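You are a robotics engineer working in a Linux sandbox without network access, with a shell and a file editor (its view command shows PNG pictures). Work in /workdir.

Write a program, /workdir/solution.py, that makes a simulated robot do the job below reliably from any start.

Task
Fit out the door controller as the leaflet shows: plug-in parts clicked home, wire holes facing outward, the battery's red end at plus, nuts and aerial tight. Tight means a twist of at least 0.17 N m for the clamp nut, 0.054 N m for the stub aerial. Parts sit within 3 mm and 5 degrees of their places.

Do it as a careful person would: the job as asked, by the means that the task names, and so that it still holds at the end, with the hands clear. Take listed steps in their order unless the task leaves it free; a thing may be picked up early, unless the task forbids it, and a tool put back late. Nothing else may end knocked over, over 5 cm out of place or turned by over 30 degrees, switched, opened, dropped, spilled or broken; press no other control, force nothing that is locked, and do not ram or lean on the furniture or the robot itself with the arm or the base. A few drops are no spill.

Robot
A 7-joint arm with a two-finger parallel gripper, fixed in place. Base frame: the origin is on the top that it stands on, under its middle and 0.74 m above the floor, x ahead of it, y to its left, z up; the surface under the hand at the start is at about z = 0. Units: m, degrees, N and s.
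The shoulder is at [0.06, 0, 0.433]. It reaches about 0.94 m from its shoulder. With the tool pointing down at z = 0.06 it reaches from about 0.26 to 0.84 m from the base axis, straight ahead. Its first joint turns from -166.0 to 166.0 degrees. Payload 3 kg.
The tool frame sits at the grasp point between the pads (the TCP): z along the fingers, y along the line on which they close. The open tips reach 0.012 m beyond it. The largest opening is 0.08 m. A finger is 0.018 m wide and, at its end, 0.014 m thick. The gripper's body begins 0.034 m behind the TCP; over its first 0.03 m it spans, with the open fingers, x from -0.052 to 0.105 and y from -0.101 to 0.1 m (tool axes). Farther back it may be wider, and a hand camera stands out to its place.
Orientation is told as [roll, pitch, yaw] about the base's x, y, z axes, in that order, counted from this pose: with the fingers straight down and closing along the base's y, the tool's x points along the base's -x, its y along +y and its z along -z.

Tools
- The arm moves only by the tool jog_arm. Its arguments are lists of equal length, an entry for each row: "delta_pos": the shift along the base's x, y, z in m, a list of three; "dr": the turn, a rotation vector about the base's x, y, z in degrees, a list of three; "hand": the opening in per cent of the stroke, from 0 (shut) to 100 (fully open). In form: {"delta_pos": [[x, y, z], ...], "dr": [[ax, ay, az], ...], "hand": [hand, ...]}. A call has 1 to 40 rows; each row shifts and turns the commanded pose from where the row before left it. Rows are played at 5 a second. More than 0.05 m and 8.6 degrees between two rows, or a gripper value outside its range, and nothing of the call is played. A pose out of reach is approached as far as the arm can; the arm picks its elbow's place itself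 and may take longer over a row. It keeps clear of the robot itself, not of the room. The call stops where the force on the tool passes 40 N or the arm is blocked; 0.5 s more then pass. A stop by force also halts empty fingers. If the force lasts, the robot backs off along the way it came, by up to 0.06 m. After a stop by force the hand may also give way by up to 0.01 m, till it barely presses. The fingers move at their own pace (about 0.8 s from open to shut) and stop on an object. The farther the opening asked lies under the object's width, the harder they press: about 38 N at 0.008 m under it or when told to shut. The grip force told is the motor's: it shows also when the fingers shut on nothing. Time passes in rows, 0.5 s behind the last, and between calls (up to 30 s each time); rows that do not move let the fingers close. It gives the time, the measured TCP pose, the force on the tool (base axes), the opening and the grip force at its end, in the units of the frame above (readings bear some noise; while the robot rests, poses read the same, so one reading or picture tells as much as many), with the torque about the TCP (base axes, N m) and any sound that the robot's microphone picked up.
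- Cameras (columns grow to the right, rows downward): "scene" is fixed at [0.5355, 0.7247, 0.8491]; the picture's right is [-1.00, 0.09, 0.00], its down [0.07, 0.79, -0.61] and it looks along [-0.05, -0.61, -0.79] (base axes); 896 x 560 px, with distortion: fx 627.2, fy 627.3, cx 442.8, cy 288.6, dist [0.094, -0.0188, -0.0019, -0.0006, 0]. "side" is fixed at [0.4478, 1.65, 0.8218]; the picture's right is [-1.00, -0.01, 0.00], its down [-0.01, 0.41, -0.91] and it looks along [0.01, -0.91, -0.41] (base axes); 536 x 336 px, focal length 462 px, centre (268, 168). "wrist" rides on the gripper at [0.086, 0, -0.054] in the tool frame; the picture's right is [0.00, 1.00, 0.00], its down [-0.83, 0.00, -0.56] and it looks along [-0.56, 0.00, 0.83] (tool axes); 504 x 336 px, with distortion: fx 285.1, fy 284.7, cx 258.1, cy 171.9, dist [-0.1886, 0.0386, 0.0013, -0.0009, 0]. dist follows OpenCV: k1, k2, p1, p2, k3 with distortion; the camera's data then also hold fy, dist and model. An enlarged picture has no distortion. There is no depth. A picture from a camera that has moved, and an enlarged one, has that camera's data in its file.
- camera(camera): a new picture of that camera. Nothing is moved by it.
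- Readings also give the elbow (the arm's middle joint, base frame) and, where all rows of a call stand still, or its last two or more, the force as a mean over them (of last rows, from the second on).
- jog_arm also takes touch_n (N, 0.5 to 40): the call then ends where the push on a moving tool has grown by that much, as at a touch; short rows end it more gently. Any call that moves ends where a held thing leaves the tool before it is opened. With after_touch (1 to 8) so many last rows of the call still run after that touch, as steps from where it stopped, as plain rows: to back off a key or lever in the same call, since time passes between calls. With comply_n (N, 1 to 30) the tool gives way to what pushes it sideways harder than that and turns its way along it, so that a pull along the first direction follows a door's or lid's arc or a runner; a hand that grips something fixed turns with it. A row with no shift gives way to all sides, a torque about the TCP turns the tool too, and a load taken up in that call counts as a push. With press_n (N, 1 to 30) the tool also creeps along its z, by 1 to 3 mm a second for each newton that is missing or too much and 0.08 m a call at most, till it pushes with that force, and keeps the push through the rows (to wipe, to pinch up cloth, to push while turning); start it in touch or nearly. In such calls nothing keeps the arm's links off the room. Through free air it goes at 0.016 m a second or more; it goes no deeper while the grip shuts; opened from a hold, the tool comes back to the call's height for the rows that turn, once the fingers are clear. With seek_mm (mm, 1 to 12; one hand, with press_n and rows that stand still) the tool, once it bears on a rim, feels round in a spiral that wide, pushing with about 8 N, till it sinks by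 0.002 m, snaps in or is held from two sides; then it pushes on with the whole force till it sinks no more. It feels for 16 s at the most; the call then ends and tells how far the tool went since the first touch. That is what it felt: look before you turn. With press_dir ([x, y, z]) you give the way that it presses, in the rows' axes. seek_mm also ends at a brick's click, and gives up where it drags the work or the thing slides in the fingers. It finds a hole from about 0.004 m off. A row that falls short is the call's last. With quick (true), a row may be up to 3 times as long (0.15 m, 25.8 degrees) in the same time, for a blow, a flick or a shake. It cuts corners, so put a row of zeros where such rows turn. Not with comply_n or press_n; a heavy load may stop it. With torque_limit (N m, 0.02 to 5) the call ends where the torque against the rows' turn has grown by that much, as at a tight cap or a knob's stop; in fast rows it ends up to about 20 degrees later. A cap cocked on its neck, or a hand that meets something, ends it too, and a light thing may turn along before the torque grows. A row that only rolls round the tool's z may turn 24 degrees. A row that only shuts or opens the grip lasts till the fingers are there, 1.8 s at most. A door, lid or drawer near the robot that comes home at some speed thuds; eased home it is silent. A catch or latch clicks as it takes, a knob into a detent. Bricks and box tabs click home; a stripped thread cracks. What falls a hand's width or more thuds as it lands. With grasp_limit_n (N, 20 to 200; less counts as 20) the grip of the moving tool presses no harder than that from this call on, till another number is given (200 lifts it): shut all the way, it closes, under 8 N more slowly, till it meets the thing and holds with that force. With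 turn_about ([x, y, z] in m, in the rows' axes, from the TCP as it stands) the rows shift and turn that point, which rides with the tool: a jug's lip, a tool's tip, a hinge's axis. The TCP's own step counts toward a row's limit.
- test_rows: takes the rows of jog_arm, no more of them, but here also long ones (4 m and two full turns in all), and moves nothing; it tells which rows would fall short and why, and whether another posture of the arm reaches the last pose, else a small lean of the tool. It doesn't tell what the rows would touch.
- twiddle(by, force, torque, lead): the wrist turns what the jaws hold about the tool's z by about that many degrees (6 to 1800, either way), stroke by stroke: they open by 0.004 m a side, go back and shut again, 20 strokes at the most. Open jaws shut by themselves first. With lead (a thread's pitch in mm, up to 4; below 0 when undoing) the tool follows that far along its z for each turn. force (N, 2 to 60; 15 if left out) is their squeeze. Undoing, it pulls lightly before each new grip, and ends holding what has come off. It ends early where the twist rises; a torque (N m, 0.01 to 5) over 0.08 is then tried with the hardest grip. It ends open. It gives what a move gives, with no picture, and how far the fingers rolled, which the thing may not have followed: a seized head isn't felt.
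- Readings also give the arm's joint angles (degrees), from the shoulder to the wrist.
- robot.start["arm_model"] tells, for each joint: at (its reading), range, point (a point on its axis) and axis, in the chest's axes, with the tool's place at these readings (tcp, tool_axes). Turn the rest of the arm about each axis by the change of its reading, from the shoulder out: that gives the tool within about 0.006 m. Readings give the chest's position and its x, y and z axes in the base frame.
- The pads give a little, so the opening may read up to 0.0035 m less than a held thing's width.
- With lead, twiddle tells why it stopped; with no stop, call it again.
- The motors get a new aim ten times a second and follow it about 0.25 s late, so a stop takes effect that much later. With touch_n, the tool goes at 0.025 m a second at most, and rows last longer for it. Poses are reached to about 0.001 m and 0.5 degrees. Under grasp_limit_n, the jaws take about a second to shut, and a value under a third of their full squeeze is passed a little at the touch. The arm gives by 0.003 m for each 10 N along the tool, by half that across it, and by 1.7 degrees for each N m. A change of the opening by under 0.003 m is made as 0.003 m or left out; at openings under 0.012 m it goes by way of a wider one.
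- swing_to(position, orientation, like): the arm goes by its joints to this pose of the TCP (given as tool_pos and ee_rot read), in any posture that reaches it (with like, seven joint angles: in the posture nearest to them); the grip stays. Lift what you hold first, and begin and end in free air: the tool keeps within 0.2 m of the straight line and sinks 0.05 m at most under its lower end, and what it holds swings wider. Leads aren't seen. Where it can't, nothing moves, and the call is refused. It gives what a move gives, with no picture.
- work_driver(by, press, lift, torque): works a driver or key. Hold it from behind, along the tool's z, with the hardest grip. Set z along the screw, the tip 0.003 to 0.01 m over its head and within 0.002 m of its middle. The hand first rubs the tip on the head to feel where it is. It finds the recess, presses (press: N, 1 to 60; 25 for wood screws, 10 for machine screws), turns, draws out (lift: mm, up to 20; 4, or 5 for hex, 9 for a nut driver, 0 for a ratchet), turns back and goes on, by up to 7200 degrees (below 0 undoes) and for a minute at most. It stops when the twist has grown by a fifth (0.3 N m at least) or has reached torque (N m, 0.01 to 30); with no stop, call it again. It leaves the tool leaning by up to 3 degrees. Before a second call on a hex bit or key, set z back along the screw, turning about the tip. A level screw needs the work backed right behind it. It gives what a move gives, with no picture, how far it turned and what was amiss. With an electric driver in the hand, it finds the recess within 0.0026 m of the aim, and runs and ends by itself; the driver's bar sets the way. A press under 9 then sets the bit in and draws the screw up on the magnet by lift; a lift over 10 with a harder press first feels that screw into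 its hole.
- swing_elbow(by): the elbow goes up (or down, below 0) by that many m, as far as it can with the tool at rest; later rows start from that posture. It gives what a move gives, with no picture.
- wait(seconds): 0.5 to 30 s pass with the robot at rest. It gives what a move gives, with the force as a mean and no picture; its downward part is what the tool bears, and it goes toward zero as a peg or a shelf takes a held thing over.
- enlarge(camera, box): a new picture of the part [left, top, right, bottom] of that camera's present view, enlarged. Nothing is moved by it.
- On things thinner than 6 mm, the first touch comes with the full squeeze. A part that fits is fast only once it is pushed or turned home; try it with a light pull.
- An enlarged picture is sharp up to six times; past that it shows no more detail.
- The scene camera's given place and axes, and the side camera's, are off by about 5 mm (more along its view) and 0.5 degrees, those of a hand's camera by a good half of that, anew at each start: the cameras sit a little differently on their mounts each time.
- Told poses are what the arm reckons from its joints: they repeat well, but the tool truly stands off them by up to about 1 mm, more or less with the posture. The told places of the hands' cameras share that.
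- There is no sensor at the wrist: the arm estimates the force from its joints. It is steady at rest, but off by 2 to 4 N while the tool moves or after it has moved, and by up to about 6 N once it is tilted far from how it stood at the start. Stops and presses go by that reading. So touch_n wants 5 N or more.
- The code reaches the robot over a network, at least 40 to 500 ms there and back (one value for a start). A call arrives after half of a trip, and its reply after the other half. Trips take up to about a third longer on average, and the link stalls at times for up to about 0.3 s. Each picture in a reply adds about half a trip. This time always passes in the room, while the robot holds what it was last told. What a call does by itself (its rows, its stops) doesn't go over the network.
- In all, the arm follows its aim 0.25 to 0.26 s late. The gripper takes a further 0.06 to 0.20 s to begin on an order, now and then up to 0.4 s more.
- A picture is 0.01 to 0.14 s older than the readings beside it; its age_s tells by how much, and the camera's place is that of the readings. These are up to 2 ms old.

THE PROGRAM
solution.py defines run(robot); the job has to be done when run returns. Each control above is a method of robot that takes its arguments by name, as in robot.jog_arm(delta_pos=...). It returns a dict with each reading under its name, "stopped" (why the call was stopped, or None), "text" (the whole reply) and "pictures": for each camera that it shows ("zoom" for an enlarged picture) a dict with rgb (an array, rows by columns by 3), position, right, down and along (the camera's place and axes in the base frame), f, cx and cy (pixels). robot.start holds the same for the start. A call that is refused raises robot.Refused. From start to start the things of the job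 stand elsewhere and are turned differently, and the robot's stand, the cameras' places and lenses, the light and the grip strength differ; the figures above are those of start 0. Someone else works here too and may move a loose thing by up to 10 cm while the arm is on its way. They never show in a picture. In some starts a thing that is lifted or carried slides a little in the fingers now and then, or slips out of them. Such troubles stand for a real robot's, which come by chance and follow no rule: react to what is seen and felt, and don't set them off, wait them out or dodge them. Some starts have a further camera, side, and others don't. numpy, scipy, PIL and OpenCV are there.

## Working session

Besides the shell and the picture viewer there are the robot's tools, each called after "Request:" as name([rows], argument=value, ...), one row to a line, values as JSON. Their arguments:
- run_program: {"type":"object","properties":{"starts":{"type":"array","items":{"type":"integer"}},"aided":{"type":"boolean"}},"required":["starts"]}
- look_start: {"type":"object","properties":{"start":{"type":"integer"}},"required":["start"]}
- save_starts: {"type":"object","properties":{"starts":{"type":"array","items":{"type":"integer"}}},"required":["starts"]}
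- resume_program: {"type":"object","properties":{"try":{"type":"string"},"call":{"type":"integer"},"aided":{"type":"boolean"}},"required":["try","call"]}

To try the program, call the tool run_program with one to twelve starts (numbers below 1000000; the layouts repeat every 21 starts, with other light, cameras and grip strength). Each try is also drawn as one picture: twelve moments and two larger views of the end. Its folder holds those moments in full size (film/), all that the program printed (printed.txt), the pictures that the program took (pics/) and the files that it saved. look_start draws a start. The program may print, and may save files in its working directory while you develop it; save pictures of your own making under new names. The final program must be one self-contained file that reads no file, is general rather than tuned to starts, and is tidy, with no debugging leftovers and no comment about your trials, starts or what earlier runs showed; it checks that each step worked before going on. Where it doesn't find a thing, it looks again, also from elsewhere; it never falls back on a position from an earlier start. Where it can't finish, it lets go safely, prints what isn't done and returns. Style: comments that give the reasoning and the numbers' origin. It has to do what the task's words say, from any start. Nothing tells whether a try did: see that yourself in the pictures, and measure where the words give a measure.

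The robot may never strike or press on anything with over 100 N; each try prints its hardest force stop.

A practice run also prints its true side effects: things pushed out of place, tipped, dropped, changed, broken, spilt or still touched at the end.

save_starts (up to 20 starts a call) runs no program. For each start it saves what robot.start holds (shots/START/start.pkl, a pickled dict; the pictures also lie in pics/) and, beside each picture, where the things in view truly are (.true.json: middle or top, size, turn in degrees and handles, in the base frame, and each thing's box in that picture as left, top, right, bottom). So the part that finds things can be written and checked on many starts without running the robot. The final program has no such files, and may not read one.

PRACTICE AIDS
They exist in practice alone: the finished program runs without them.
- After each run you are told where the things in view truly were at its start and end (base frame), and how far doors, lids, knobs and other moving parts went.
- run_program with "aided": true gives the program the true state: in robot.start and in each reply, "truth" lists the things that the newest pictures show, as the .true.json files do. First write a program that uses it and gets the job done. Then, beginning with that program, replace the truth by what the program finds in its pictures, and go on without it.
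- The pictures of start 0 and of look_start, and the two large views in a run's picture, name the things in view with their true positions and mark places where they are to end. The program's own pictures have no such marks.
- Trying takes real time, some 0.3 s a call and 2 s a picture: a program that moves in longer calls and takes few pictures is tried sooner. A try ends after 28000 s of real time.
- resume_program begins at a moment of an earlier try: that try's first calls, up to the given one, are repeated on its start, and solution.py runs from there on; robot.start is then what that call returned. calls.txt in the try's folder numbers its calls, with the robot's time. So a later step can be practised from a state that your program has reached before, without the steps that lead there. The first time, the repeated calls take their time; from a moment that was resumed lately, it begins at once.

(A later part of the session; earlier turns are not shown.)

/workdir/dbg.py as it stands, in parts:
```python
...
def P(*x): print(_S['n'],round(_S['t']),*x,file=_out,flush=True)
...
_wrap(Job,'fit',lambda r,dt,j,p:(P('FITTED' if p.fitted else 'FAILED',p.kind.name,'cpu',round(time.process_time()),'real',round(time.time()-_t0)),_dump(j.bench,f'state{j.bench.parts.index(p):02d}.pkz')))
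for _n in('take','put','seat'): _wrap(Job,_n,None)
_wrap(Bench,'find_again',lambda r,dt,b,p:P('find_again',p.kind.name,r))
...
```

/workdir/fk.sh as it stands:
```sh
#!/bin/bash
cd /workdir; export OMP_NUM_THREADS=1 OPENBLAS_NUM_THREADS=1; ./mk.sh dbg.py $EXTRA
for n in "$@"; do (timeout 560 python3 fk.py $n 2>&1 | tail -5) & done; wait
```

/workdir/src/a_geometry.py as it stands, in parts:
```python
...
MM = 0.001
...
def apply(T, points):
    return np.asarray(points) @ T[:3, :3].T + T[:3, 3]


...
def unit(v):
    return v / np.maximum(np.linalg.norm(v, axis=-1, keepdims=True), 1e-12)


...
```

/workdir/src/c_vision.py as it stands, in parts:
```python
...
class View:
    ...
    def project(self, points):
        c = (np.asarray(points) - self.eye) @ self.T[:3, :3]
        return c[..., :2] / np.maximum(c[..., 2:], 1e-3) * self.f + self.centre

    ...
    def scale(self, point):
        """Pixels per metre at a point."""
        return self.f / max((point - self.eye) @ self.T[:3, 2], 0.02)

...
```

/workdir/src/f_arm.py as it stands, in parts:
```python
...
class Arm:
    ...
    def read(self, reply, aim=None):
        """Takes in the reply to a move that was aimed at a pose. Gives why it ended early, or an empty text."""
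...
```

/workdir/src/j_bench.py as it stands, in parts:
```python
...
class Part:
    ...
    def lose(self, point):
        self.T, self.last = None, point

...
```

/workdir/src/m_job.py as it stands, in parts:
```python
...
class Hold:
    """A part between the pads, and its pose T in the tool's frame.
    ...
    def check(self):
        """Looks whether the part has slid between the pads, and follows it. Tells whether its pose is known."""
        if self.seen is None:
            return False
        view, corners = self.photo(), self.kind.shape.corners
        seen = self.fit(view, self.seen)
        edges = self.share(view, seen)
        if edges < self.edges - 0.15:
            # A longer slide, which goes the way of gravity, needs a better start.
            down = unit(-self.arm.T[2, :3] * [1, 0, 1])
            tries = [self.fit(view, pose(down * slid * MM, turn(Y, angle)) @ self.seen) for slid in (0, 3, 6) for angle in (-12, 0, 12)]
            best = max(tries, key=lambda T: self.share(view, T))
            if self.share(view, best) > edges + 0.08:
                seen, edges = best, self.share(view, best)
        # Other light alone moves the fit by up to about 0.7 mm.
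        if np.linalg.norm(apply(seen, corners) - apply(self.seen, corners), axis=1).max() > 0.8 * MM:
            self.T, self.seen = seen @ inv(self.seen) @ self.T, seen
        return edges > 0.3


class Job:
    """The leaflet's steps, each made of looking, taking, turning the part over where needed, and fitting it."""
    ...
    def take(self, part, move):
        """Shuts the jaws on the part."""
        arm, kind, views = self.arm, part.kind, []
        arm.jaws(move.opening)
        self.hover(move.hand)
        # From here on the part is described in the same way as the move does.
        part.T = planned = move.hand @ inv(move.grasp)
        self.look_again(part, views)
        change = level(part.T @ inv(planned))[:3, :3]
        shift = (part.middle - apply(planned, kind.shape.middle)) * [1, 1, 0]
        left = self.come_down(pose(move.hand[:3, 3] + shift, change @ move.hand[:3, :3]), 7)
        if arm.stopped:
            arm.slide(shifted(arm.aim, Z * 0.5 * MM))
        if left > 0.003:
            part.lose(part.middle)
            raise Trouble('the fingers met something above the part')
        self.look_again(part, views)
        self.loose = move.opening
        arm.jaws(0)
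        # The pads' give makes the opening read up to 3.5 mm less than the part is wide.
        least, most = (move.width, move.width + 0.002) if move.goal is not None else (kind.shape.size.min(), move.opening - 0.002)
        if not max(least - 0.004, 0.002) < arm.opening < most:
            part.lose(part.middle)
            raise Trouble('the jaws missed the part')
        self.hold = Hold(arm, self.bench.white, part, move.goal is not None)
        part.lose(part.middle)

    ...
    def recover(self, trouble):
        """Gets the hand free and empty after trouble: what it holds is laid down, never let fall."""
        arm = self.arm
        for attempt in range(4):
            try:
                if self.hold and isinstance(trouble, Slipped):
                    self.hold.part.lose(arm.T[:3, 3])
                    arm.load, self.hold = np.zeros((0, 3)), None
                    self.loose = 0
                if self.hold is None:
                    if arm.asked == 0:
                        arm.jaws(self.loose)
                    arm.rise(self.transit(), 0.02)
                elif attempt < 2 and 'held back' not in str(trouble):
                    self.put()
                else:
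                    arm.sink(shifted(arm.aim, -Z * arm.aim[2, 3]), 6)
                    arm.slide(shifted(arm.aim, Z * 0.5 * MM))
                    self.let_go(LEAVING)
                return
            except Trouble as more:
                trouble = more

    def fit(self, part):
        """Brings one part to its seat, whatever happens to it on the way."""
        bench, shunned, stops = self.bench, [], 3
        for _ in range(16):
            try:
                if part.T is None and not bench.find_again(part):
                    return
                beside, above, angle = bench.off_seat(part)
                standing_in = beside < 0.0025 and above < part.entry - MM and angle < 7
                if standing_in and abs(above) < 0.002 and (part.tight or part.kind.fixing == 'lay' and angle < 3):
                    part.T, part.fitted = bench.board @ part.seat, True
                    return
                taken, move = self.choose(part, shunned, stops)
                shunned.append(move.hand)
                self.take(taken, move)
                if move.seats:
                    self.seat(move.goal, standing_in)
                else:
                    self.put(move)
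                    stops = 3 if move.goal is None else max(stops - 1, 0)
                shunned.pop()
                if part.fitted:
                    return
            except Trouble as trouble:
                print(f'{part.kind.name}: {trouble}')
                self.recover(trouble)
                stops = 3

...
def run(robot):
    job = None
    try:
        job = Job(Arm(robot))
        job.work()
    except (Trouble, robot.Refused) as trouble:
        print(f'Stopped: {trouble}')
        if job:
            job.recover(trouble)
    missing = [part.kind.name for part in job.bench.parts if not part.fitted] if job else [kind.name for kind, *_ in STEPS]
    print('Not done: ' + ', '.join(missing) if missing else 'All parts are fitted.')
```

View /workdir/v/m1.png

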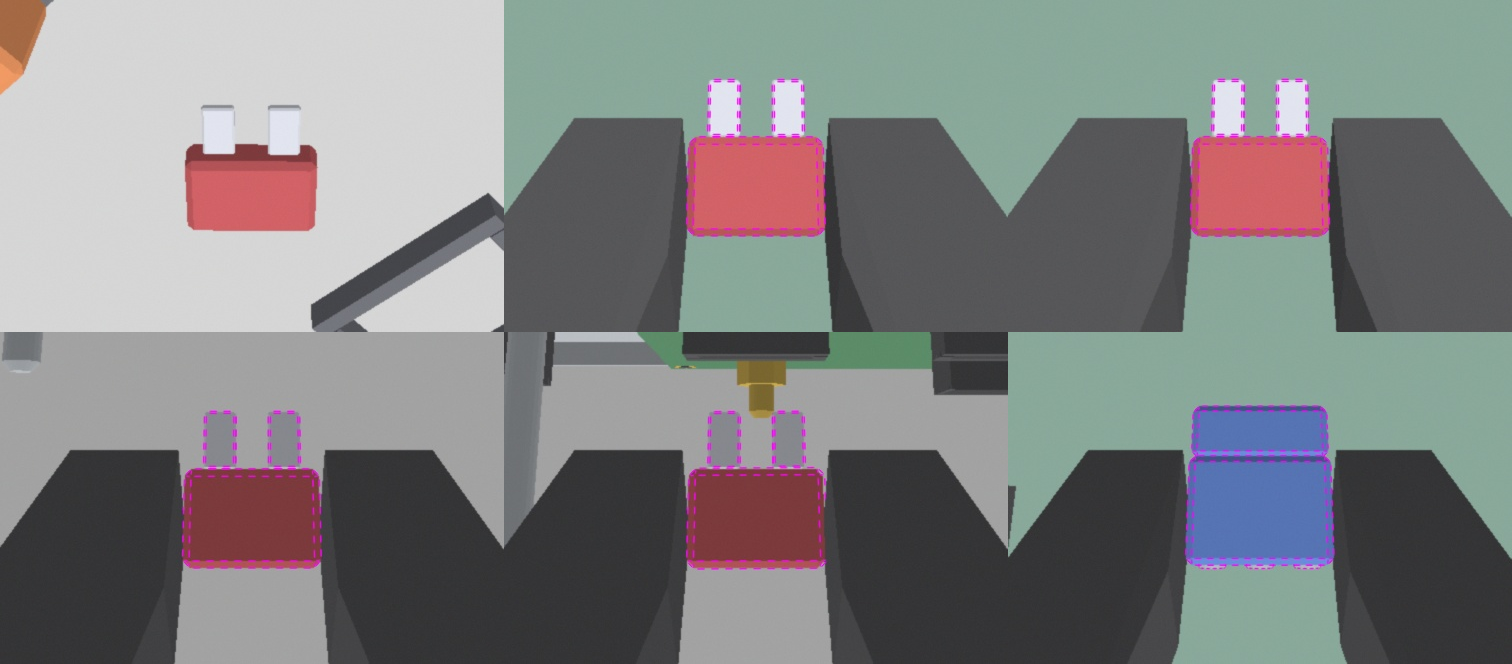

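```bash
cd /workdir && cat src/c_vision.py; sed -n 60,197p src/a_geometry.py
```

```text
# ---------------------------------------------------------------- pictures and fitting shapes to them

class View:
    """An undistorted picture and the camera's pose (x right, y down, z along)."""

    def __init__(self, rgb, f, centre, T):
        self.rgb, self.f, self.centre, self.T = rgb, f, np.asarray(centre, float), T
        self.size = np.array(rgb.shape[1::-1])
        self.told, self.blockers, self._edges = T, [], None

    @property
    def eye(self):
        return self.T[:3, 3]

    def project(self, points):
        c = (np.asarray(points) - self.eye) @ self.T[:3, :3]
        return c[..., :2] / np.maximum(c[..., 2:], 1e-3) * self.f + self.centre

    def shows(self, points, border=2):
        uv = self.project(points)
        return ((uv >= border) & (uv <= self.size - 1 - border)).all(-1)

    def scale(self, point):
        """Pixels per metre at a point."""
        return self.f / max((point - self.eye) @ self.T[:3, 2], 0.02)

    def rays(self, uv):
        xy = (np.asarray(uv, float) - self.centre) / self.f
        return np.concatenate([xy, np.ones_like(xy[..., :1])], -1) @ self.T[:3, :3].T

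    def on_level(self, uv, z):
        ray = self.rays(uv)
        return self.eye + ray * (z - self.eye[2]) / ray[..., 2:]

    @property
    def edges(self):
        """Edge points to a fraction of a pixel: place, unit normal and a weight from 0 to 1."""
        if self._edges is None:
            smooth = cv2.GaussianBlur(self.rgb.astype(np.float32), (0, 0), 1.0)
            gx, gy = cv2.Sobel(smooth, -1, 1, 0, scale=0.125), cv2.Sobel(smooth, -1, 0, 1, scale=0.125)
            xx, yy, xy = (gx * gx).mean(2), (gy * gy).mean(2), (gx * gy).mean(2)
            strength = np.sqrt((xx + yy + np.hypot(xx - yy, 2 * xy)) / 2)
            # Grain sets the floor; soft shadows on bright ground stay under the part that grows with brightness.
            floor = 2.0 * np.percentile(strength[::3, ::3], 35) + 0.35 + 0.006 * smooth.mean(2)
            v, u = np.nonzero(strength[2:-2, 2:-2] > floor[2:-2, 2:-2])
            v, u = v + 2, u + 2
            angle = 0.5 * np.arctan2(2 * xy[v, u], xx[v, u] - yy[v, u])
            n = np.c_[np.cos(angle), np.sin(angle)]
            here = strength[v, u]
            ahead, behind, far_ahead, far_behind = (
                ndimage.map_coordinates(strength, [v + s * n[:, 1], u + s * n[:, 0]], order=1) for s in (1, -1, 3, -3))
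            # A shadow's slope is wide, an edge's narrow; and sharpening leaves faint echoes beside a strong edge.
            rise = here - np.minimum(far_ahead, far_behind)
            strongest = cv2.dilate(strength, np.ones((7, 7), np.uint8))[v, u]
            peak = (here > ahead) & (here >= behind) & (rise > 0.8 * floor[v, u]) & (here > 0.22 * strongest)
            offset = 0.5 * (ahead - behind) / np.maximum(2 * here - ahead - behind, 1e-6)
            place = np.c_[u, v] + offset[:, None] * n
            weight = 1 - 0.7 * floor[v, u] / np.maximum(rise, 1e-6)
            self._edges = place[peak], n[peak], weight[peak]
        return self._edges


def match(shape, T, view, index, sigma):
    """Shares the picture's edge points out among the strokes `index`, within about sigma (m).

    Gives per stroke the edge length found and its mean offset (both in m), and the
    derivative of that offset by a nudge of T.
    """
    points, strokes = apply(T, shape.points[index]), shape.strokes[index] @ T[:3, :3].T
    uv = view.project(points)
    span = view.project(points + strokes / 2) - view.project(points - strokes / 2)
    length, along = np.linalg.norm(span, axis=1), unit(span)
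    normal = along[:, ::-1] * [-1, 1]
    scale = view.scale(points.mean(0))
    s = max(sigma * scale, 0.6)
    place, n, weight = view.edges
    near = np.flatnonzero(((place > uv.min(0) - 3 * s - 9) & (place < uv.max(0) + 3 * s + 9)).all(1))
    every = int(np.clip(s / 1.5, 1, 5))
    near = near[::every]
    place, n, weight = place[near], n[near], weight[near] * every
    # The direction is searched together with the place, as a doubled angle since an edge has no sense.
    reach = length.max() / 2 + 3 * s

    def key(p, m):
        return np.c_[p, 0.9 * reach * (m[:, 0] ** 2 - m[:, 1] ** 2), 1.8 * reach * m[:, 0] * m[:, 1]]

    _, j = cKDTree(key(uv, normal)).query(key(place, n), k=5, distance_upper_bound=1.2 * reach)
    i, slot = np.nonzero(j < len(uv))
    j = j[i, slot]
    d = place[i] - uv[j]
    across, beyond = (d * normal[j]).sum(1), np.maximum(np.abs((d * along[j]).sum(1)) - length[j] / 2, 0)
    skew = (n[i] * along[j]).sum(1) / (0.12 + 0.1 * min(sigma / MM, 1.5))
    fit = np.exp(-0.5 * ((across / s) ** 2 + (beyond / (0.5 * s)) ** 2 + skew ** 2))
    share = weight[i] * fit / (np.bincount(i, fit, len(place))[i] + 0.2)
    found = np.bincount(j, share, len(uv))
    offset = np.bincount(j, share * across, len(uv)) / np.maximum(found, 1e-9)
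    c = (points - view.eye) @ view.T[:3, :3]
    pull = np.c_[normal, -(normal * c[:, :2]).sum(1) / c[:, 2]] * (view.f / scale / c[:, 2:]) @ view.T[:3, :3].T
    return found / scale, offset / scale, np.c_[pull, np.cross(points - T[:3, 3], pull)], length / scale


def evidence(shape, T, view, index, sigma):
    """The normal equations that one view gives for a nudge of T (sigma in mm)."""
    if len(index) < 4:
        return np.zeros((6, 6)), np.zeros(6)
    found, offset, J, length = match(shape, T, view, index, sigma * MM)
    # Each 4 mm of edge counts as one measurement that is good to sigma.
    weighted = J.T * np.minimum(found, 1.5 * length) / (4 * MM) / (sigma * MM) ** 2
    return weighted @ J, weighted @ offset


def belief(shift, tilt, yaw):
    """The information matrix of a pose known to `shift` mm, `tilt` degrees out of level and `yaw` degrees."""
    return np.diag(np.r_[np.full(3, shift * MM), np.radians([tilt, tilt, yaw])] ** -2.0)


def refine(shape, T, views, sigmas, prior=None, blockers=()):
    """Moves the shape onto the edges in the views, from coarse to fine (sigmas in mm).

    prior is (pose, information matrix). Gives the pose and the information that the views hold on it.
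    """
    info, seen_at, sight = np.zeros((6, 6)), None, None
    lever = np.repeat([1, shape.radius], 3)
    for sigma in sigmas:
        if seen_at is None or np.abs(difference(T, seen_at) * lever).max() > 1.2 * MM:
            sight, seen_at = [shape.visible(T, view, blockers) for view in views], T
        sums = [evidence(shape, T, view, index, sigma) for view, index in zip(views, sight)]
        info, pull = sum(s[0] for s in sums), sum(s[1] for s in sums)
        A = info + np.diag(lever / (4 * sigma * MM)) ** 2
        if prior is not None:
            A, pull = A + prior[1], pull + prior[1] @ difference(prior[0], T)
        T = nudged(T, np.linalg.solve(A, pull))
    return T, info
    """Distance (m) and angle (degrees) between two poses."""
    d = difference(A, B)
    return np.linalg.norm(d[:3]), np.degrees(np.linalg.norm(d[3:]))


def unit(v):
    return v / np.maximum(np.linalg.norm(v, axis=-1, keepdims=True), 1e-12)


# ---------------------------------------------------------------- shapes made of convex pieces

# Each paint's red, green and blue as the camera shows them from above, relative to the kit board's.
COLOURS = {'board': (1, 1, 1), 'mat': (0.53, 0.71, 0.63), 'pcb': (0.3, 0.55, 0.36), 'dark': (0.42, 0.43, 0.47),
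           'black': (0.29, 0.29, 0.3), 'steel': (0.82, 0.85, 0.88), 'tin': (1.08, 1.1, 1.17), 'white': (1.2, 1.2, 1.23),
           'grey': (0.76, 0.78, 0.84), 'red': (0.97, 0.33, 0.35), 'purple': (0.57, 0.4, 0.8), 'blue': (0.37, 0.56, 1.05),
           'navy': (0.28, 0.36, 0.65), 'green': (0.42, 0.88, 0.54), 'orange': (1.19, 0.63, 0.34), 'yellow': (1.2, 1.0, 0.3),
           'brass': (0.93, 0.73, 0.25)}
PAINTS = list(COLOURS)
CORNERS = np.array(list(itertools.product((-1.0, 1.0), repeat=3)))


class Piece:
    """A convex solid of one paint, given by its corners in mm."""

    def __init__(self, corners, paint):
        self.paint = paint
        hull = ConvexHull(corners)
        _, first, face = np.unique(hull.equations.round(5) + 0.0, axis=0, return_index=True, return_inverse=True)
        face = face.ravel()
        self.corners = np.asarray(corners)[hull.vertices] * MM
        self.planes = hull.equations[first] * [1, 1, 1, MM]
        self.low, self.high = self.corners.min(0), self.corners.max(0)
        pairs = [(i, k, j) for i, near in enumerate(hull.neighbors) for k, j in enumerate(near) if face[i] < face[j]]
        self.edges = np.array([hull.points[np.delete(hull.simplices[i], k)] for i, k, _ in pairs]) * MM
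        self.sides = np.array([self.planes[[face[i], face[j]], :3] for i, _, j in pairs])
        self.triangles, self.normals = hull.points[hull.simplices] * MM, hull.equations[:, :3]

    def depth(self, points):
        """How far points lie inside (negative outside)."""
        return -(points @ self.planes[:, :3].T + self.planes[:, 3]).max(-1)

    def rim(self, spacing):
        """Points along all edges and across all faces, at most `spacing` apart."""
        points = [self.corners]
        for a, b, c in self.triangles:
            n = int(np.ceil(2 * max(np.linalg.norm([b - a, c - a, c - b], axis=1)) / spacing))
            u, v = np.triu_indices(n + 1)
            points.append(a + np.outer(u / n, b - a) + np.outer(1 - v / n, c - a))
        points = np.vstack(points)
        _, first = np.unique(np.round(points / (0.9 * spacing)), axis=0, return_index=True)
        return np.unique(np.vstack([self.corners, points[first]]), axis=0)


def box(x, y, size_x, size_y, z0, z1, paint, bevel=0.0):
    half = np.array([size_x, size_y, z1 - z0]) / 2
    corners = [CORNERS * (half - bevel * (1 - axis)) for axis in np.eye(3)] if bevel else [CORNERS * half]
    return Piece(np.vstack(corners) + [x, y, (z0 + z1) / 2], paint)


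def lathe(x, y, profile, paint, sides=20):
    """A round piece from (radius, height) pairs."""
    a = np.arange(sides) * 2 * np.pi / sides
    rings = [np.c_[x + r * np.cos(a), y + r * np.sin(a), np.full(sides, z)] for r, z in profile]
    return Piece(np.vstack(rings), paint)


class Shape:
    """Pieces with their edges cut into short strokes that a picture's edges can be matched to."""

    def __init__(self, pieces, stroke=2.0 * MM):
        self.pieces = pieces
        self.corners = np.vstack([p.corners for p in pieces])
        self.low, self.high = self.corners.min(0), self.corners.max(0)
        self.middle, self.size = (self.low + self.high) / 2, self.high - self.low
        self.radius = np.linalg.norm(self.corners - self.middle, axis=1).max()
        self.centres = np.array([(p.low + p.high) / 2 for p in pieces])
        self.radii = np.array([np.linalg.norm(p.high - p.low) / 2 for p in pieces])
        edges = np.vstack([p.edges for p in pieces])
        length = np.linalg.norm(edges[:, 1] - edges[:, 0], axis=1)
        count = np.where(length < 0.5 * MM, 0, np.ceil(length / stroke)).astype(int)
        edge = np.repeat(np.arange(len(edges)), count)
        share = (np.concatenate([np.arange(n) for n in count]) + 0.5) / count[edge]
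        span = edges[edge, 1] - edges[edge, 0]
        self.points = edges[edge, 0] + share[:, None] * span
        self.strokes = span / count[edge, None]
        self.sides = np.vstack([p.sides for p in pieces])[edge]
        # Between the facets of a round piece there is no edge to see, except on its outline.
        self.sharp = (self.sides[:, 0] * self.sides[:, 1]).sum(1) < 0.85

    def skin(self):
        """About 500 evenly spread points of the outer surface: places, normals, paints and the area of each."""
        rng = np.random.default_rng(0)
        triangles, normals = np.vstack([p.triangles for p in self.pieces]), np.vstack([p.normals for p in self.pieces])
        owner = np.concatenate([np.full(len(p.normals), k) for k, p in enumerate(self.pieces)])
        area = np.linalg.norm(np.cross(triangles[:, 1] - triangles[:, 0], triangles[:, 2] - triangles[:, 0]), axis=1) / 2
        i = np.searchsorted(np.cumsum(area), (np.arange(700) + 0.5) / 700 * area.sum())
        points = np.einsum('nk,nkc->nc', rng.dirichlet([1, 1, 1], len(i)), triangles[i])
        outer = np.all([p.depth(points + 0.02 * MM * normals[i]) < 0 for p in self.pieces], 0)
        paints = np.array([PAINTS.index(p.paint) for p in self.pieces])[owner[i]]
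        return points[outer], normals[i][outer], paints[outer], area.sum() / 700

    def hides(self, points, eye):
        """Which points have one of the pieces between them and the eye."""
        out = np.zeros(len(points), bool)
        ray = unit(eye - points)
        # Only rays that pass through the ball round a piece need the exact test.
        along = self.centres @ ray.T - (points * ray).sum(1)
        squared = (self.centres ** 2).sum(1)[:, None] - 2 * self.centres @ points.T + (points ** 2).sum(1)
        close = squared - np.maximum(along, 0) ** 2 < self.radii[:, None] ** 2
        for k in np.flatnonzero(close.any(1)):
            i, planes = np.flatnonzero(close[k] & ~out), self.pieces[k].planes
            rate = ray[i] @ planes[:, :3].T + 1e-12
            t = -(points[i] @ planes[:, :3].T + planes[:, 3] + 0.03 * MM) / rate
            out[i] = np.where(rate < 0, t, 0).max(1).clip(0) < np.where(rate > 0, t, 9).min(1)
        return out

    def unhidden(self, points, i, T, view, blockers):
        """Those of the indices i whose points, on this shape at T, the view shows."""
        i = i[view.shows(apply(T, points[i]))]
        for shape, U in ((self, T), *blockers, *view.blockers):
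            i = i[~shape.hides(apply(inv(U) @ T, points[i]), apply(inv(U), view.eye))]
        return i

    def visible(self, T, view, blockers=()):
        """Indices of the strokes in sight."""
        facing = np.einsum('nkc,nc->nk', self.sides, unit(apply(inv(T), view.eye) - self.points)) > 0.02
        return self.unhidden(self.points, np.flatnonzero((facing[:, 0] != facing[:, 1]) | (facing[:, 0] & self.sharp)), T, view, blockers)


def pocket(x, y, inner_x, inner_y, wall, z0, z1, lead, paint):
    """Four walls round a hollow, their inner top edges cut back by `lead` to guide a part in."""
    section = [(0, z0), (wall, z0), (wall, z1), (lead, z1), (0, z1 - lead)]
    walls = []
    for s in (-1, 1):
        walls.append([(x + e * (inner_x / 2 + wall), y + s * (inner_y / 2 + d), z) for e in (-1, 1) for d, z in section])
        walls.append([(x + s * (inner_x / 2 + d), y + e * inner_y / 2, z) for e in (-1, 1) for d, z in section])
    return [Piece(np.array(w, float), paint) for w in walls]
```

```bash
cd /workdir && python3 - <<'EOF'
import re
def sub(f,a,b):
    s=open(f).read();assert a in s,(f,a);open(f,'w').write(s.replace(a,b))
sub('src/a_geometry.py',"        ray = unit(eye - points)\n        # Only","        ray, far = unit(eye - points), np.linalg.norm(eye - points, axis=1, keepdims=True)\n        # Only")
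sub('src/a_geometry.py',"< np.where(rate > 0, t, 9).min(1)","< np.minimum(np.where(rate > 0, t, 9), far[i]).min(1)")
sub('src/m_job.py',"""        # Other light alone moves the fit by up to about 0.7 mm.
        if np.linalg.norm(apply(seen, corners) - apply(self.seen, corners), axis=1).max() > 0.8 * MM:
""","""        # Only a shift across the view is believed: along it, other light alone moves the fit by a mm or more.
        before, now = (apply(self.arm.T @ T, corners) for T in (self.seen, seen))
        if np.linalg.norm(view.project(now) - view.project(before), axis=1).max() > 0.7 * MM * view.scale(now.mean(0)):
""")
sub('src/m_job.py',"""            except Trouble as more:
                trouble = more""","""            except (Trouble, arm.robot.Refused) as more:
                trouble = more""")
sub('src/m_job.py',"""            except Trouble as trouble:
                print(f'{part.kind.name}: {trouble}')""","""            except (Trouble, self.arm.robot.Refused) as trouble:
                print(f'{part.kind.name}: {trouble}')""")
sub('src/m_job.py',"""        self.hold = Hold(arm, self.bench.white, part, move.goal is not None)
        part.lose(part.middle)""","""        self.hold, part.tight = Hold(arm, self.bench.white, part, move.goal is not None), False
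        part.lose(part.middle)""")
sub('src/m_job.py',"""    except (Trouble, robot.Refused) as trouble:
        print(f'Stopped: {trouble}')""","""    except Exception as trouble:
        # Whatever ends the job, the hand must not be left holding a part.
        print(f'Stopped: {trouble!r}')""")
s=open('dbg.py').read()
s=s.replace("for _n in('take','put','seat')","""_work=Job.work
def _w(j):
    try: _work(j)
    except Exception: P(__import__('traceback').format_exc());raise
Job.work=_w
for _n in('take','put','seat')""")
open('dbg.py','w').write(s)
EOF
./fk.sh 2 5; cat src/h_parts.py src/i_table.py
```

```text
purple fuse: no way for the arm
blue plug: the part is not where it was
green plug: no way for the arm
All parts are fitted.
794 257 1156 []


# ---------------------------------------------------------------- telling how a part lies

TURNS = 8  # directions that an edge in a picture is sorted into


def shades(rgb):
    """Brightness, redness and greenness as logarithms, so that shade changes the first alone."""
    r, g, b = np.moveaxis(np.log(np.asarray(rgb, np.float32) + 0.04), -1, 0)
    return np.stack([(r + g + b) / 3, (r - b) / 2, (2 * g - r - b) / 3], -1)


def misfit(shade, paint):
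    """Half the squared number of standard deviations by which pixels differ from a paint."""
    mean = shades(COLOURS[paint])
    d = shade - mean
    spread = 0.03 + 0.22 * np.hypot(mean[1], mean[2]) + 0.02 * np.maximum(-shade[..., 0], 0)
    light = np.maximum(d[..., 0] - 0.2, 0) + np.maximum(-0.65 - d[..., 0], 0)
    return 0.5 * ((d[..., 1] ** 2 + d[..., 2] ** 2) / spread ** 2 + (light / 0.15) ** 2) + np.log(spread / 0.03)


def backdrop(view, white, things, margin):
    """A picture's shades, and how badly each pixel fits the mat and the known things that lie within `margin` pixels of it."""
    shade = shades(cv2.GaussianBlur(view.rgb.astype(np.float32), (0, 0), 1.0) / white)
    masks = {}
    for shape, T in things:
        centres = apply(T, shape.centres)
        reach = shape.radii * view.f / np.maximum((centres - view.eye) @ view.T[:3, 2] - shape.radii, 1e-3)
        for k in np.flatnonzero((np.abs(view.project(centres) - view.size / 2) < view.size / 2 + 2 * reach[:, None]).all(1)):
            piece = shape.pieces[k]
            mask = masks.setdefault(piece.paint, np.zeros(shade.shape[:2], np.uint8))
            cv2.fillConvexPoly(mask, outline(view, apply(T, piece.corners)), 1, shift=4)
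    # Whatever fits nothing that is known, such as cloth or print, counts as three standard deviations off.
    ground = np.minimum(misfit(shade, 'mat'), 5)
    for paint, mask in masks.items():
        near = cv2.dilate(mask, np.ones((2 * int(margin) + 1,) * 2, np.uint8)) > 0
        ground[near] = np.minimum(ground[near], misfit(shade[near], paint))
    return shade, ground


def likeness(shade, ground, paint):
    """From -1 to 1, how much better a paint explains each pixel than what is known to be there."""
    return np.clip((ground - misfit(shade, paint)) / 3, -1, 1).astype(np.float32)


class Sheet:
    """One picture as layers that tell how well an edge of some direction, or some paint, fits each pixel."""

    def __init__(self, view, white, things, shape, point):
        self.view, self.shape, self.scale = view, shape, view.scale(point) * MM
        shade, ground = backdrop(view, white, things, 1.5 * self.scale)
        self.paints = np.unique(shape.skin[2])
        self.colours = [likeness(shade, ground, PAINTS[k]) for k in self.paints]
        place, normal, weight = view.edges
        direction = np.arctan2(normal[:, 1], normal[:, 0]) / np.pi * TURNS
        self.distances = []
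        for k in range(TURNS):
            u, v = place[(np.abs((direction - k + TURNS / 2) % TURNS - TURNS / 2) < 0.85) & (weight > 0.3)].round().astype(int).T
            empty = np.ones(view.rgb.shape[:2], np.uint8)
            empty[v, u] = 0
            self.distances.append(cv2.distanceTransform(empty, cv2.DIST_L2, 3) / self.scale)

    def blur(self, sigma):
        """Makes the layers forgive about sigma mm."""
        edges = [np.exp(-0.5 * (d / max(sigma, 1 / self.scale)) ** 2) - 0.3 for d in self.distances]
        colours = [cv2.GaussianBlur(c, (0, 0), max(0.5 * sigma * self.scale, 0.5)) for c in self.colours]
        self.layers = np.array(edges + colours, np.float32).ravel()

    def probes(self, T, blockers=()):
        """Points on the shape in sight, the layer that each has to match, and its weight (mm of edge, or mm2 / 3 of face)."""
        shape, view = self.shape, self.view
        i = shape.visible(T, view, blockers)
        span = (view.project(apply(T, shape.points[i] + shape.strokes[i] / 2))
                - view.project(apply(T, shape.points[i] - shape.strokes[i] / 2)))
        direction = np.round(np.arctan2(span[:, 0], -span[:, 1]) / np.pi * TURNS).astype(int) % TURNS
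        # Edges that lie side by side, as those of a bevel do, share one line in the picture.
        length = np.linalg.norm(span, axis=1) / self.scale
        key = np.c_[view.project(apply(T, shape.points[i])) / self.scale, 9 * direction]
        a, b = cKDTree(key).query_pairs(3.0, output_type='ndarray').T
        kin = np.exp(-0.5 * ((key[a] - key[b]) ** 2).sum(1) / 1.2 ** 2)
        crowd = length + np.bincount(np.r_[a, b], np.r_[kin * length[b], kin * length[a]], len(i))
        length = length / np.maximum(crowd / 3, 1)
        points, normals, paints, area = shape.skin
        facing = (normals * unit(apply(inv(T), view.eye) - points)).sum(1)
        j = shape.unhidden(points, np.flatnonzero(facing > 0.05), T, view, blockers)
        return (np.vstack([shape.points[i], points[j]]), np.r_[direction, TURNS + np.searchsorted(self.paints, paints[j])],
                np.r_[length, facing[j] * area / MM ** 2 / 3].astype(np.float32))

    def score(self, probes, T, shifts=np.zeros((1, 3))):
        """The match at each of the poses T, each of them moved by each of the shifts."""
        points, layer, weight = probes
        middle = apply(T[0], self.shape.middle)
        width, height = self.view.size
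        moves = (self.view.project(middle + shifts) - self.view.project(middle)).round().astype(int) @ [1, width]
        cells = (self.view.project(place(T, points)) + 0.5).astype(int) @ [1, width] + layer * width * height
        return self.layers.take(cells[:, None] + moves[:, None], mode='clip') @ weight

    def shares(self, probes, T):
        """The share of the shape's edges in sight that the picture shows, and the mean likeness of its faces."""
        points, layer, weight = probes
        sums = [self.score((points, layer, weight * part / max((weight * part).sum(), 1e-6)), T[None])[0, 0] for part in (layer < TURNS, layer >= TURNS)]
        return np.add(sums, [0.3, 0])


def upright(up):
    """A rotation that brings the direction `up` to the top."""
    return turn(unit(np.cross(up, Z)) if abs(up[2]) < 1 - 1e-12 else X, np.degrees(np.arccos(np.clip(up[2], -1, 1))))


def turned_apart(kind, A, B):
    """The angle between two attitudes of a part, not counting turns that leave it as it was."""
    cosines = [(np.trace(A[:3, :3].T @ B[:3, :3] @ S[:3, :3]) - 1) / 2 for S in kind.same]
    return np.degrees(np.arccos(np.clip(max(cosines), -1, 1)))


@functools.cache
def attitudes(kind):
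    """The different ways in which a part can lie on level ground, 15 degrees apart."""
    found = []
    for up, yaw in itertools.product(kind.rests, range(0, 360, 15)):
        R = turn(Z, yaw) @ upright(up)
        if all(turned_apart(kind, R, other) > 5 for other in found):
            found.append(R)
    return found


def grounded(shape, T, z):
    """The poses T raised or lowered until the shape's lowest corner is at the height z."""
    return shifted(T, Z * (z - (shape.corners @ T[..., 2, :3, None])[..., 0].min(-1) - T[..., 2, 3])[..., None])


def righted(kind, T):
    """The pose turned about the part's middle until the side that is most nearly up is quite so."""
    up = T[:3, :3].T @ Z
    if kind.same is ALL_ROUND and abs(up[2]) < 0.7:
        side = unit(up * [1, 1, 0])
    else:
        side = np.sign(up) * (np.abs(up) == np.abs(up).max())
    R = upright(T[:3, :3] @ side) @ T[:3, :3]
    return pose(apply(T, kind.shape.middle) - R @ kind.shape.middle, R)


def best_distinct(kind, scored, count, angle):
    """The best few of (score, pose) that are different from each other."""
    kept = []
    for score, T in sorted(scored, key=lambda s: -s[0]):
        middle = apply(T, kind.shape.middle)
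        if len(kept) < count and all(turned_apart(kind, T, U) > angle or np.linalg.norm(apply(U, kind.shape.middle) - middle) > angle * 0.3 * MM
                                     for _, U in kept):
            kept.append((score, T))
    return kept


def interpret(kind, views, white, things, seeds, shifts):
    """Tries the poses `seeds`, each moved by each of the shifts, on the views.

    Gives the best pose, its score, its lead over the best other pose, and its shares of edges and paint found.
    """
    shape, rng = kind.shape, np.random.default_rng(0)
    sheets = [Sheet(view, white, things, shape, apply(seeds[0], shape.middle)) for view in views]
    scored = []
    for sheet in sheets:
        sheet.blur(2.0)
    for T in seeds:
        scores = sum(sheet.score([p[::2] for p in sheet.probes(T)], T[None], shifts)[0] for sheet in sheets)
        scored.append((scores.max(), shifted(T, shifts[scores.argmax()])))
    # The best of them are shaken about, which also finds a part that leans on something.
    for sigma, count, angle in ((1.5, 10, 20), (1.0, 7, 12), (0.7, 5, 8)):
        for sheet in sheets:
            sheet.blur(sigma)
        seeds, scored = best_distinct(kind, scored, count, angle), []
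        for _, T in seeds:
            probes = [sheet.probes(T) for sheet in sheets]
            for size in (5, 3, 2):
                turns = Rotation.from_rotvec(rng.normal(size=(60, 3)) * np.radians(size * sigma)).as_matrix()
                tries = np.tile(T, (61, 1, 1))
                tries[1:, :3, :3] = turns @ T[:3, :3]
                tries[1:, :3, 3] = apply(T, shape.middle) - tries[1:, :3, :3] @ shape.middle + rng.normal(size=(60, 3)) * size * sigma * 0.15 * MM
                scores = sum(sheet.score(p, tries)[:, 0] for sheet, p in zip(sheets, probes))
                T = tries[scores.argmax()]
            scored.append((scores.max(), T))
    for sheet in sheets:
        sheet.blur(0.4)
    seeds, scored = best_distinct(kind, scored, 4, 8), []
    for _, T in seeds:
        T = refine(shape, T, views, (1, 0.8, 0.6, 0.5, 0.4, 0.3, 0.3, 0.25, 0.25), blockers=things)[0]
        scored.append((sum(sheet.score(sheet.probes(T, things), T[None])[0, 0] for sheet in sheets), T))
    (score, T), *others = best_distinct(kind, scored, 2, 25)
    # Most parts lie flat on the table or the board, which is believed if it explains the views nearly as well.
    flat = righted(kind, T)
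    foot = apply(flat, shape.corners)[:, 2].min()
    ground = BOARD_TOP * MM * (foot > BOARD_TOP * MM / 2)
    if apart(flat, T)[1] < 9 and abs(foot - ground) < 0.003:
        flat = grounded(shape, flat, ground)
        tight = np.diag(np.r_[3 * MM, 3 * MM, 0.01 * MM, np.radians([0.02, 0.02, 5])] ** -2.0)
        flat = refine(shape, flat, views, (0.8, 0.6, 0.4, 0.3, 0.25), (flat, tight), things)[0]
        if sum(sheet.score(sheet.probes(flat, things), flat[None])[0, 0] for sheet in sheets) > score - 22 * len(views):
            T = flat
    lead = score - others[0][0] if others else np.inf
    return T, score, lead, np.mean([sheet.shares(sheet.probes(T, things), T) for sheet in sheets], 0)


def lying_near(kind, point, levels, reach=0.015):
    """Seeds and shifts for a part that lies within `reach` of a point, on one of the levels."""
    shape = kind.shape
    seeds = [pose(np.r_[(point - R @ shape.middle)[:2], -(shape.corners @ R[2]).min()], R) for R in attitudes(kind)]
    span = np.linspace(-1, 1, 11) * reach * max(1, shape.radius / 0.03)
    return seeds, np.array(list(itertools.product(span, span, levels)))


def whiteness(views, board):
    """The kit board's colour as the camera shows it."""
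    spots = apply(board, np.array([(x, y, BOARD_TOP) for x in range(-380, 390, 10) for y in range(-105, 150, 10) if abs(x) > 160 or y > 100]) * MM)
    colours = []
    for view in views:
        u, v = view.project(spots[view.shows(spots)]).round().astype(int).T
        colours.append(view.rgb[v, u][uncovered(view)[v, u] > 0])
    return np.median(np.vstack(colours), 0).astype(np.float32)


# ---------------------------------------------------------------- the table from above

CELL = 3 * MM
# The cells of the plan in the board's frame, at about half the height of a part that lies on the table.
CELLS = np.stack([*np.meshgrid(np.arange(-220, 220) * CELL, np.arange(-160, 140) * CELL), np.full((300, 440), 0.012)], -1)


def disc(diameter):
    return cv2.getStructuringElement(cv2.MORPH_ELLIPSE, (int(diameter / CELL) | 1,) * 2)


def sight(view, grid, room):
    """How well a view shows each cell: best from straight above, not at all behind the fingers or something tall."""
    coarse = room.in_sight(view.eye, grid[2::4, 2::4]).astype(np.uint8)
    free = cv2.resize(cv2.erode(coarse, None), grid.shape[1::-1], interpolation=cv2.INTER_NEAREST)
    return (unit(view.eye - grid)[..., 2] ** 4 * free * sample(view, uncovered(view), grid) * view.shows(grid, 4)).astype(np.float32)


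def table_and_clutter(views, white, board, room):
    """The cells of the table top, and the height of loose cloth and other big coloured things on each cell."""
    grid = apply(board, CELLS * [1, 1, 0])
    weight, mat, plain = np.full(grid.shape[:2], 1e-9), 0, 0
    for view in views:
        share = sight(view, grid, room)
        shade = shades(sample(view, cv2.GaussianBlur(view.rgb, (0, 0), 1.5), grid) / white)
        green = (misfit(shade, 'mat') < 2.5) & (shade[..., 2] > 0.06)
        weight, mat, plain = weight + share, mat + share * green, plain + share * (green | (np.hypot(shade[..., 1], shade[..., 2]) < 0.16))
    mat = cv2.morphologyEx((mat > 0.5 * weight).astype(np.uint8), cv2.MORPH_OPEN, disc(0.03))
    table = cv2.fillConvexPoly(np.zeros_like(mat), cv2.convexHull(cv2.findNonZero(mat)), 1)
    # No part is wide enough to hold a disc of 45 mm; the circuit board is green but known.
    coloured = (plain < 0.15 * weight) & (weight > 1e-6) & (room.height(grid, 8) < 0.015)
    heap = cv2.morphologyEx(cv2.morphologyEx(coloured.astype(np.uint8), cv2.MORPH_CLOSE, disc(0.01)), cv2.MORPH_OPEN, disc(0.045))
    # A heap of cloth is taken to rise twice as fast as it runs in from its rim, to 0.16 m at most.
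    return cv2.erode(table, disc(0.02)) > 0, np.minimum(2 * CELL * cv2.distanceTransform(heap, cv2.DIST_L2, 5), 0.16)


def strange_edges(view, things):
    """An image that marks the edges which none of the known things explains."""
    scale = view.f / view.eye[2] * MM
    known = 1 - uncovered(view)
    for shape, T in things:
        if shape is BOARD:
            # The second piece is the label, whose print is no news.
            cv2.fillConvexPoly(known, outline(view, apply(T, shape.pieces[1].corners)), 1, shift=4)
            for piece in shape.pieces:
                for a, b in view.project(apply(T, piece.edges)).clip(-9000, 9000).astype(int).tolist():
                    cv2.line(known, a, b, 1)
        else:
            cv2.fillConvexPoly(known, outline(view, apply(T, shape.corners)), 1, shift=4)
    u, v = view.edges[0].round().astype(int).T
    image = np.zeros(known.shape, np.float32)
    image[v, u] = view.edges[2] * scale * (cv2.dilate(known, np.ones((2 * int(2.5 * scale) + 1,) * 2, np.uint8))[v, u] == 0)
    return cv2.GaussianBlur(image, (0, 0), 1.5 * scale)


class Glance:
    """What a view shows on the cells of the plan, set against the things that never move."""

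    def __init__(self, view, white, board, things, room):
        grid = apply(board, CELLS)
        grid[..., 2] = np.maximum(grid[..., 2], np.minimum(room.height(grid), 0.03))
        share = sight(view, grid, room)
        self.view, self.cells = view, np.nonzero(share)
        self.pixels = tuple(view.project(grid[self.cells]).round().astype(np.int16).T[::-1])
        shade, ground = backdrop(view, white, things, 2.5 * MM * view.f / view.eye[2])
        self.share, self.shade, self.ground = share[self.cells], shade[self.pixels], ground[self.pixels]
        # The folds of coloured cloth are edges too, but of no part.
        self.edges = strange_edges(view, things)[self.pixels] * (np.abs(self.shade[:, 1]) < 0.16)


def trace(kind, glances, others, likely):
    """A plan of how much each cell looks like a part of this kind, leaving out the other parts that are known.

    likely weighs the cells by whether a part can lie there at all.
    """
    total, weight = np.zeros(CELLS.shape[:2]), np.full(CELLS.shape[:2], 0.02)
    for glance in glances:
        view = glance.view
        covered = np.zeros(view.rgb.shape[:2], np.uint8)
        for shape, T in others:
            cv2.fillConvexPoly(covered, outline(view, apply(T, shape.middle + (shape.corners - shape.middle) * (1 + 0.009 / shape.size))), 1, shift=4)
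        # Grey, white and black parts hardly stand out from the board and its shadows, so their edges have to count too.
        found = np.maximum(likeness(glance.shade, glance.ground, kind.paint), 0) + 4 * kind.pale * glance.edges
        total[glance.cells] += glance.share * found * (1 - covered[glance.pixels])
        weight[glance.cells] += glance.share
    # A spot of the part's size counts, a wide patch such as a cloth does not.
    size, mean = 0.4 * kind.shape.radius / CELL, likely * total / weight
    return cv2.GaussianBlur(mean, (0, 0), size) - cv2.GaussianBlur(mean, (0, 0), 2.5 * size)


def find_leaflet(views, board):
    """The leaflet stands behind the board, facing it; its outline in the views tells just where."""
    flat = np.diag(np.array([0.03, 0.03, 1e-4, 1e-3, 1e-3, 0.07]) ** -2.0)
    fits = []
    for x in (-0.04, 0, 0.04):
        guess = board @ pose((x, 0.19, 0))
        T = refine(LEAFLET, guess, views, (12, 12, 9, 9, 6, 6, 4, 4, 3, 3, 2, 2), (guess, flat))[0]
        fits.append((sum(agreement(LEAFLET, T, view, 2.0)[1] for view in views), x, T))
    return max(fits)[2]
```

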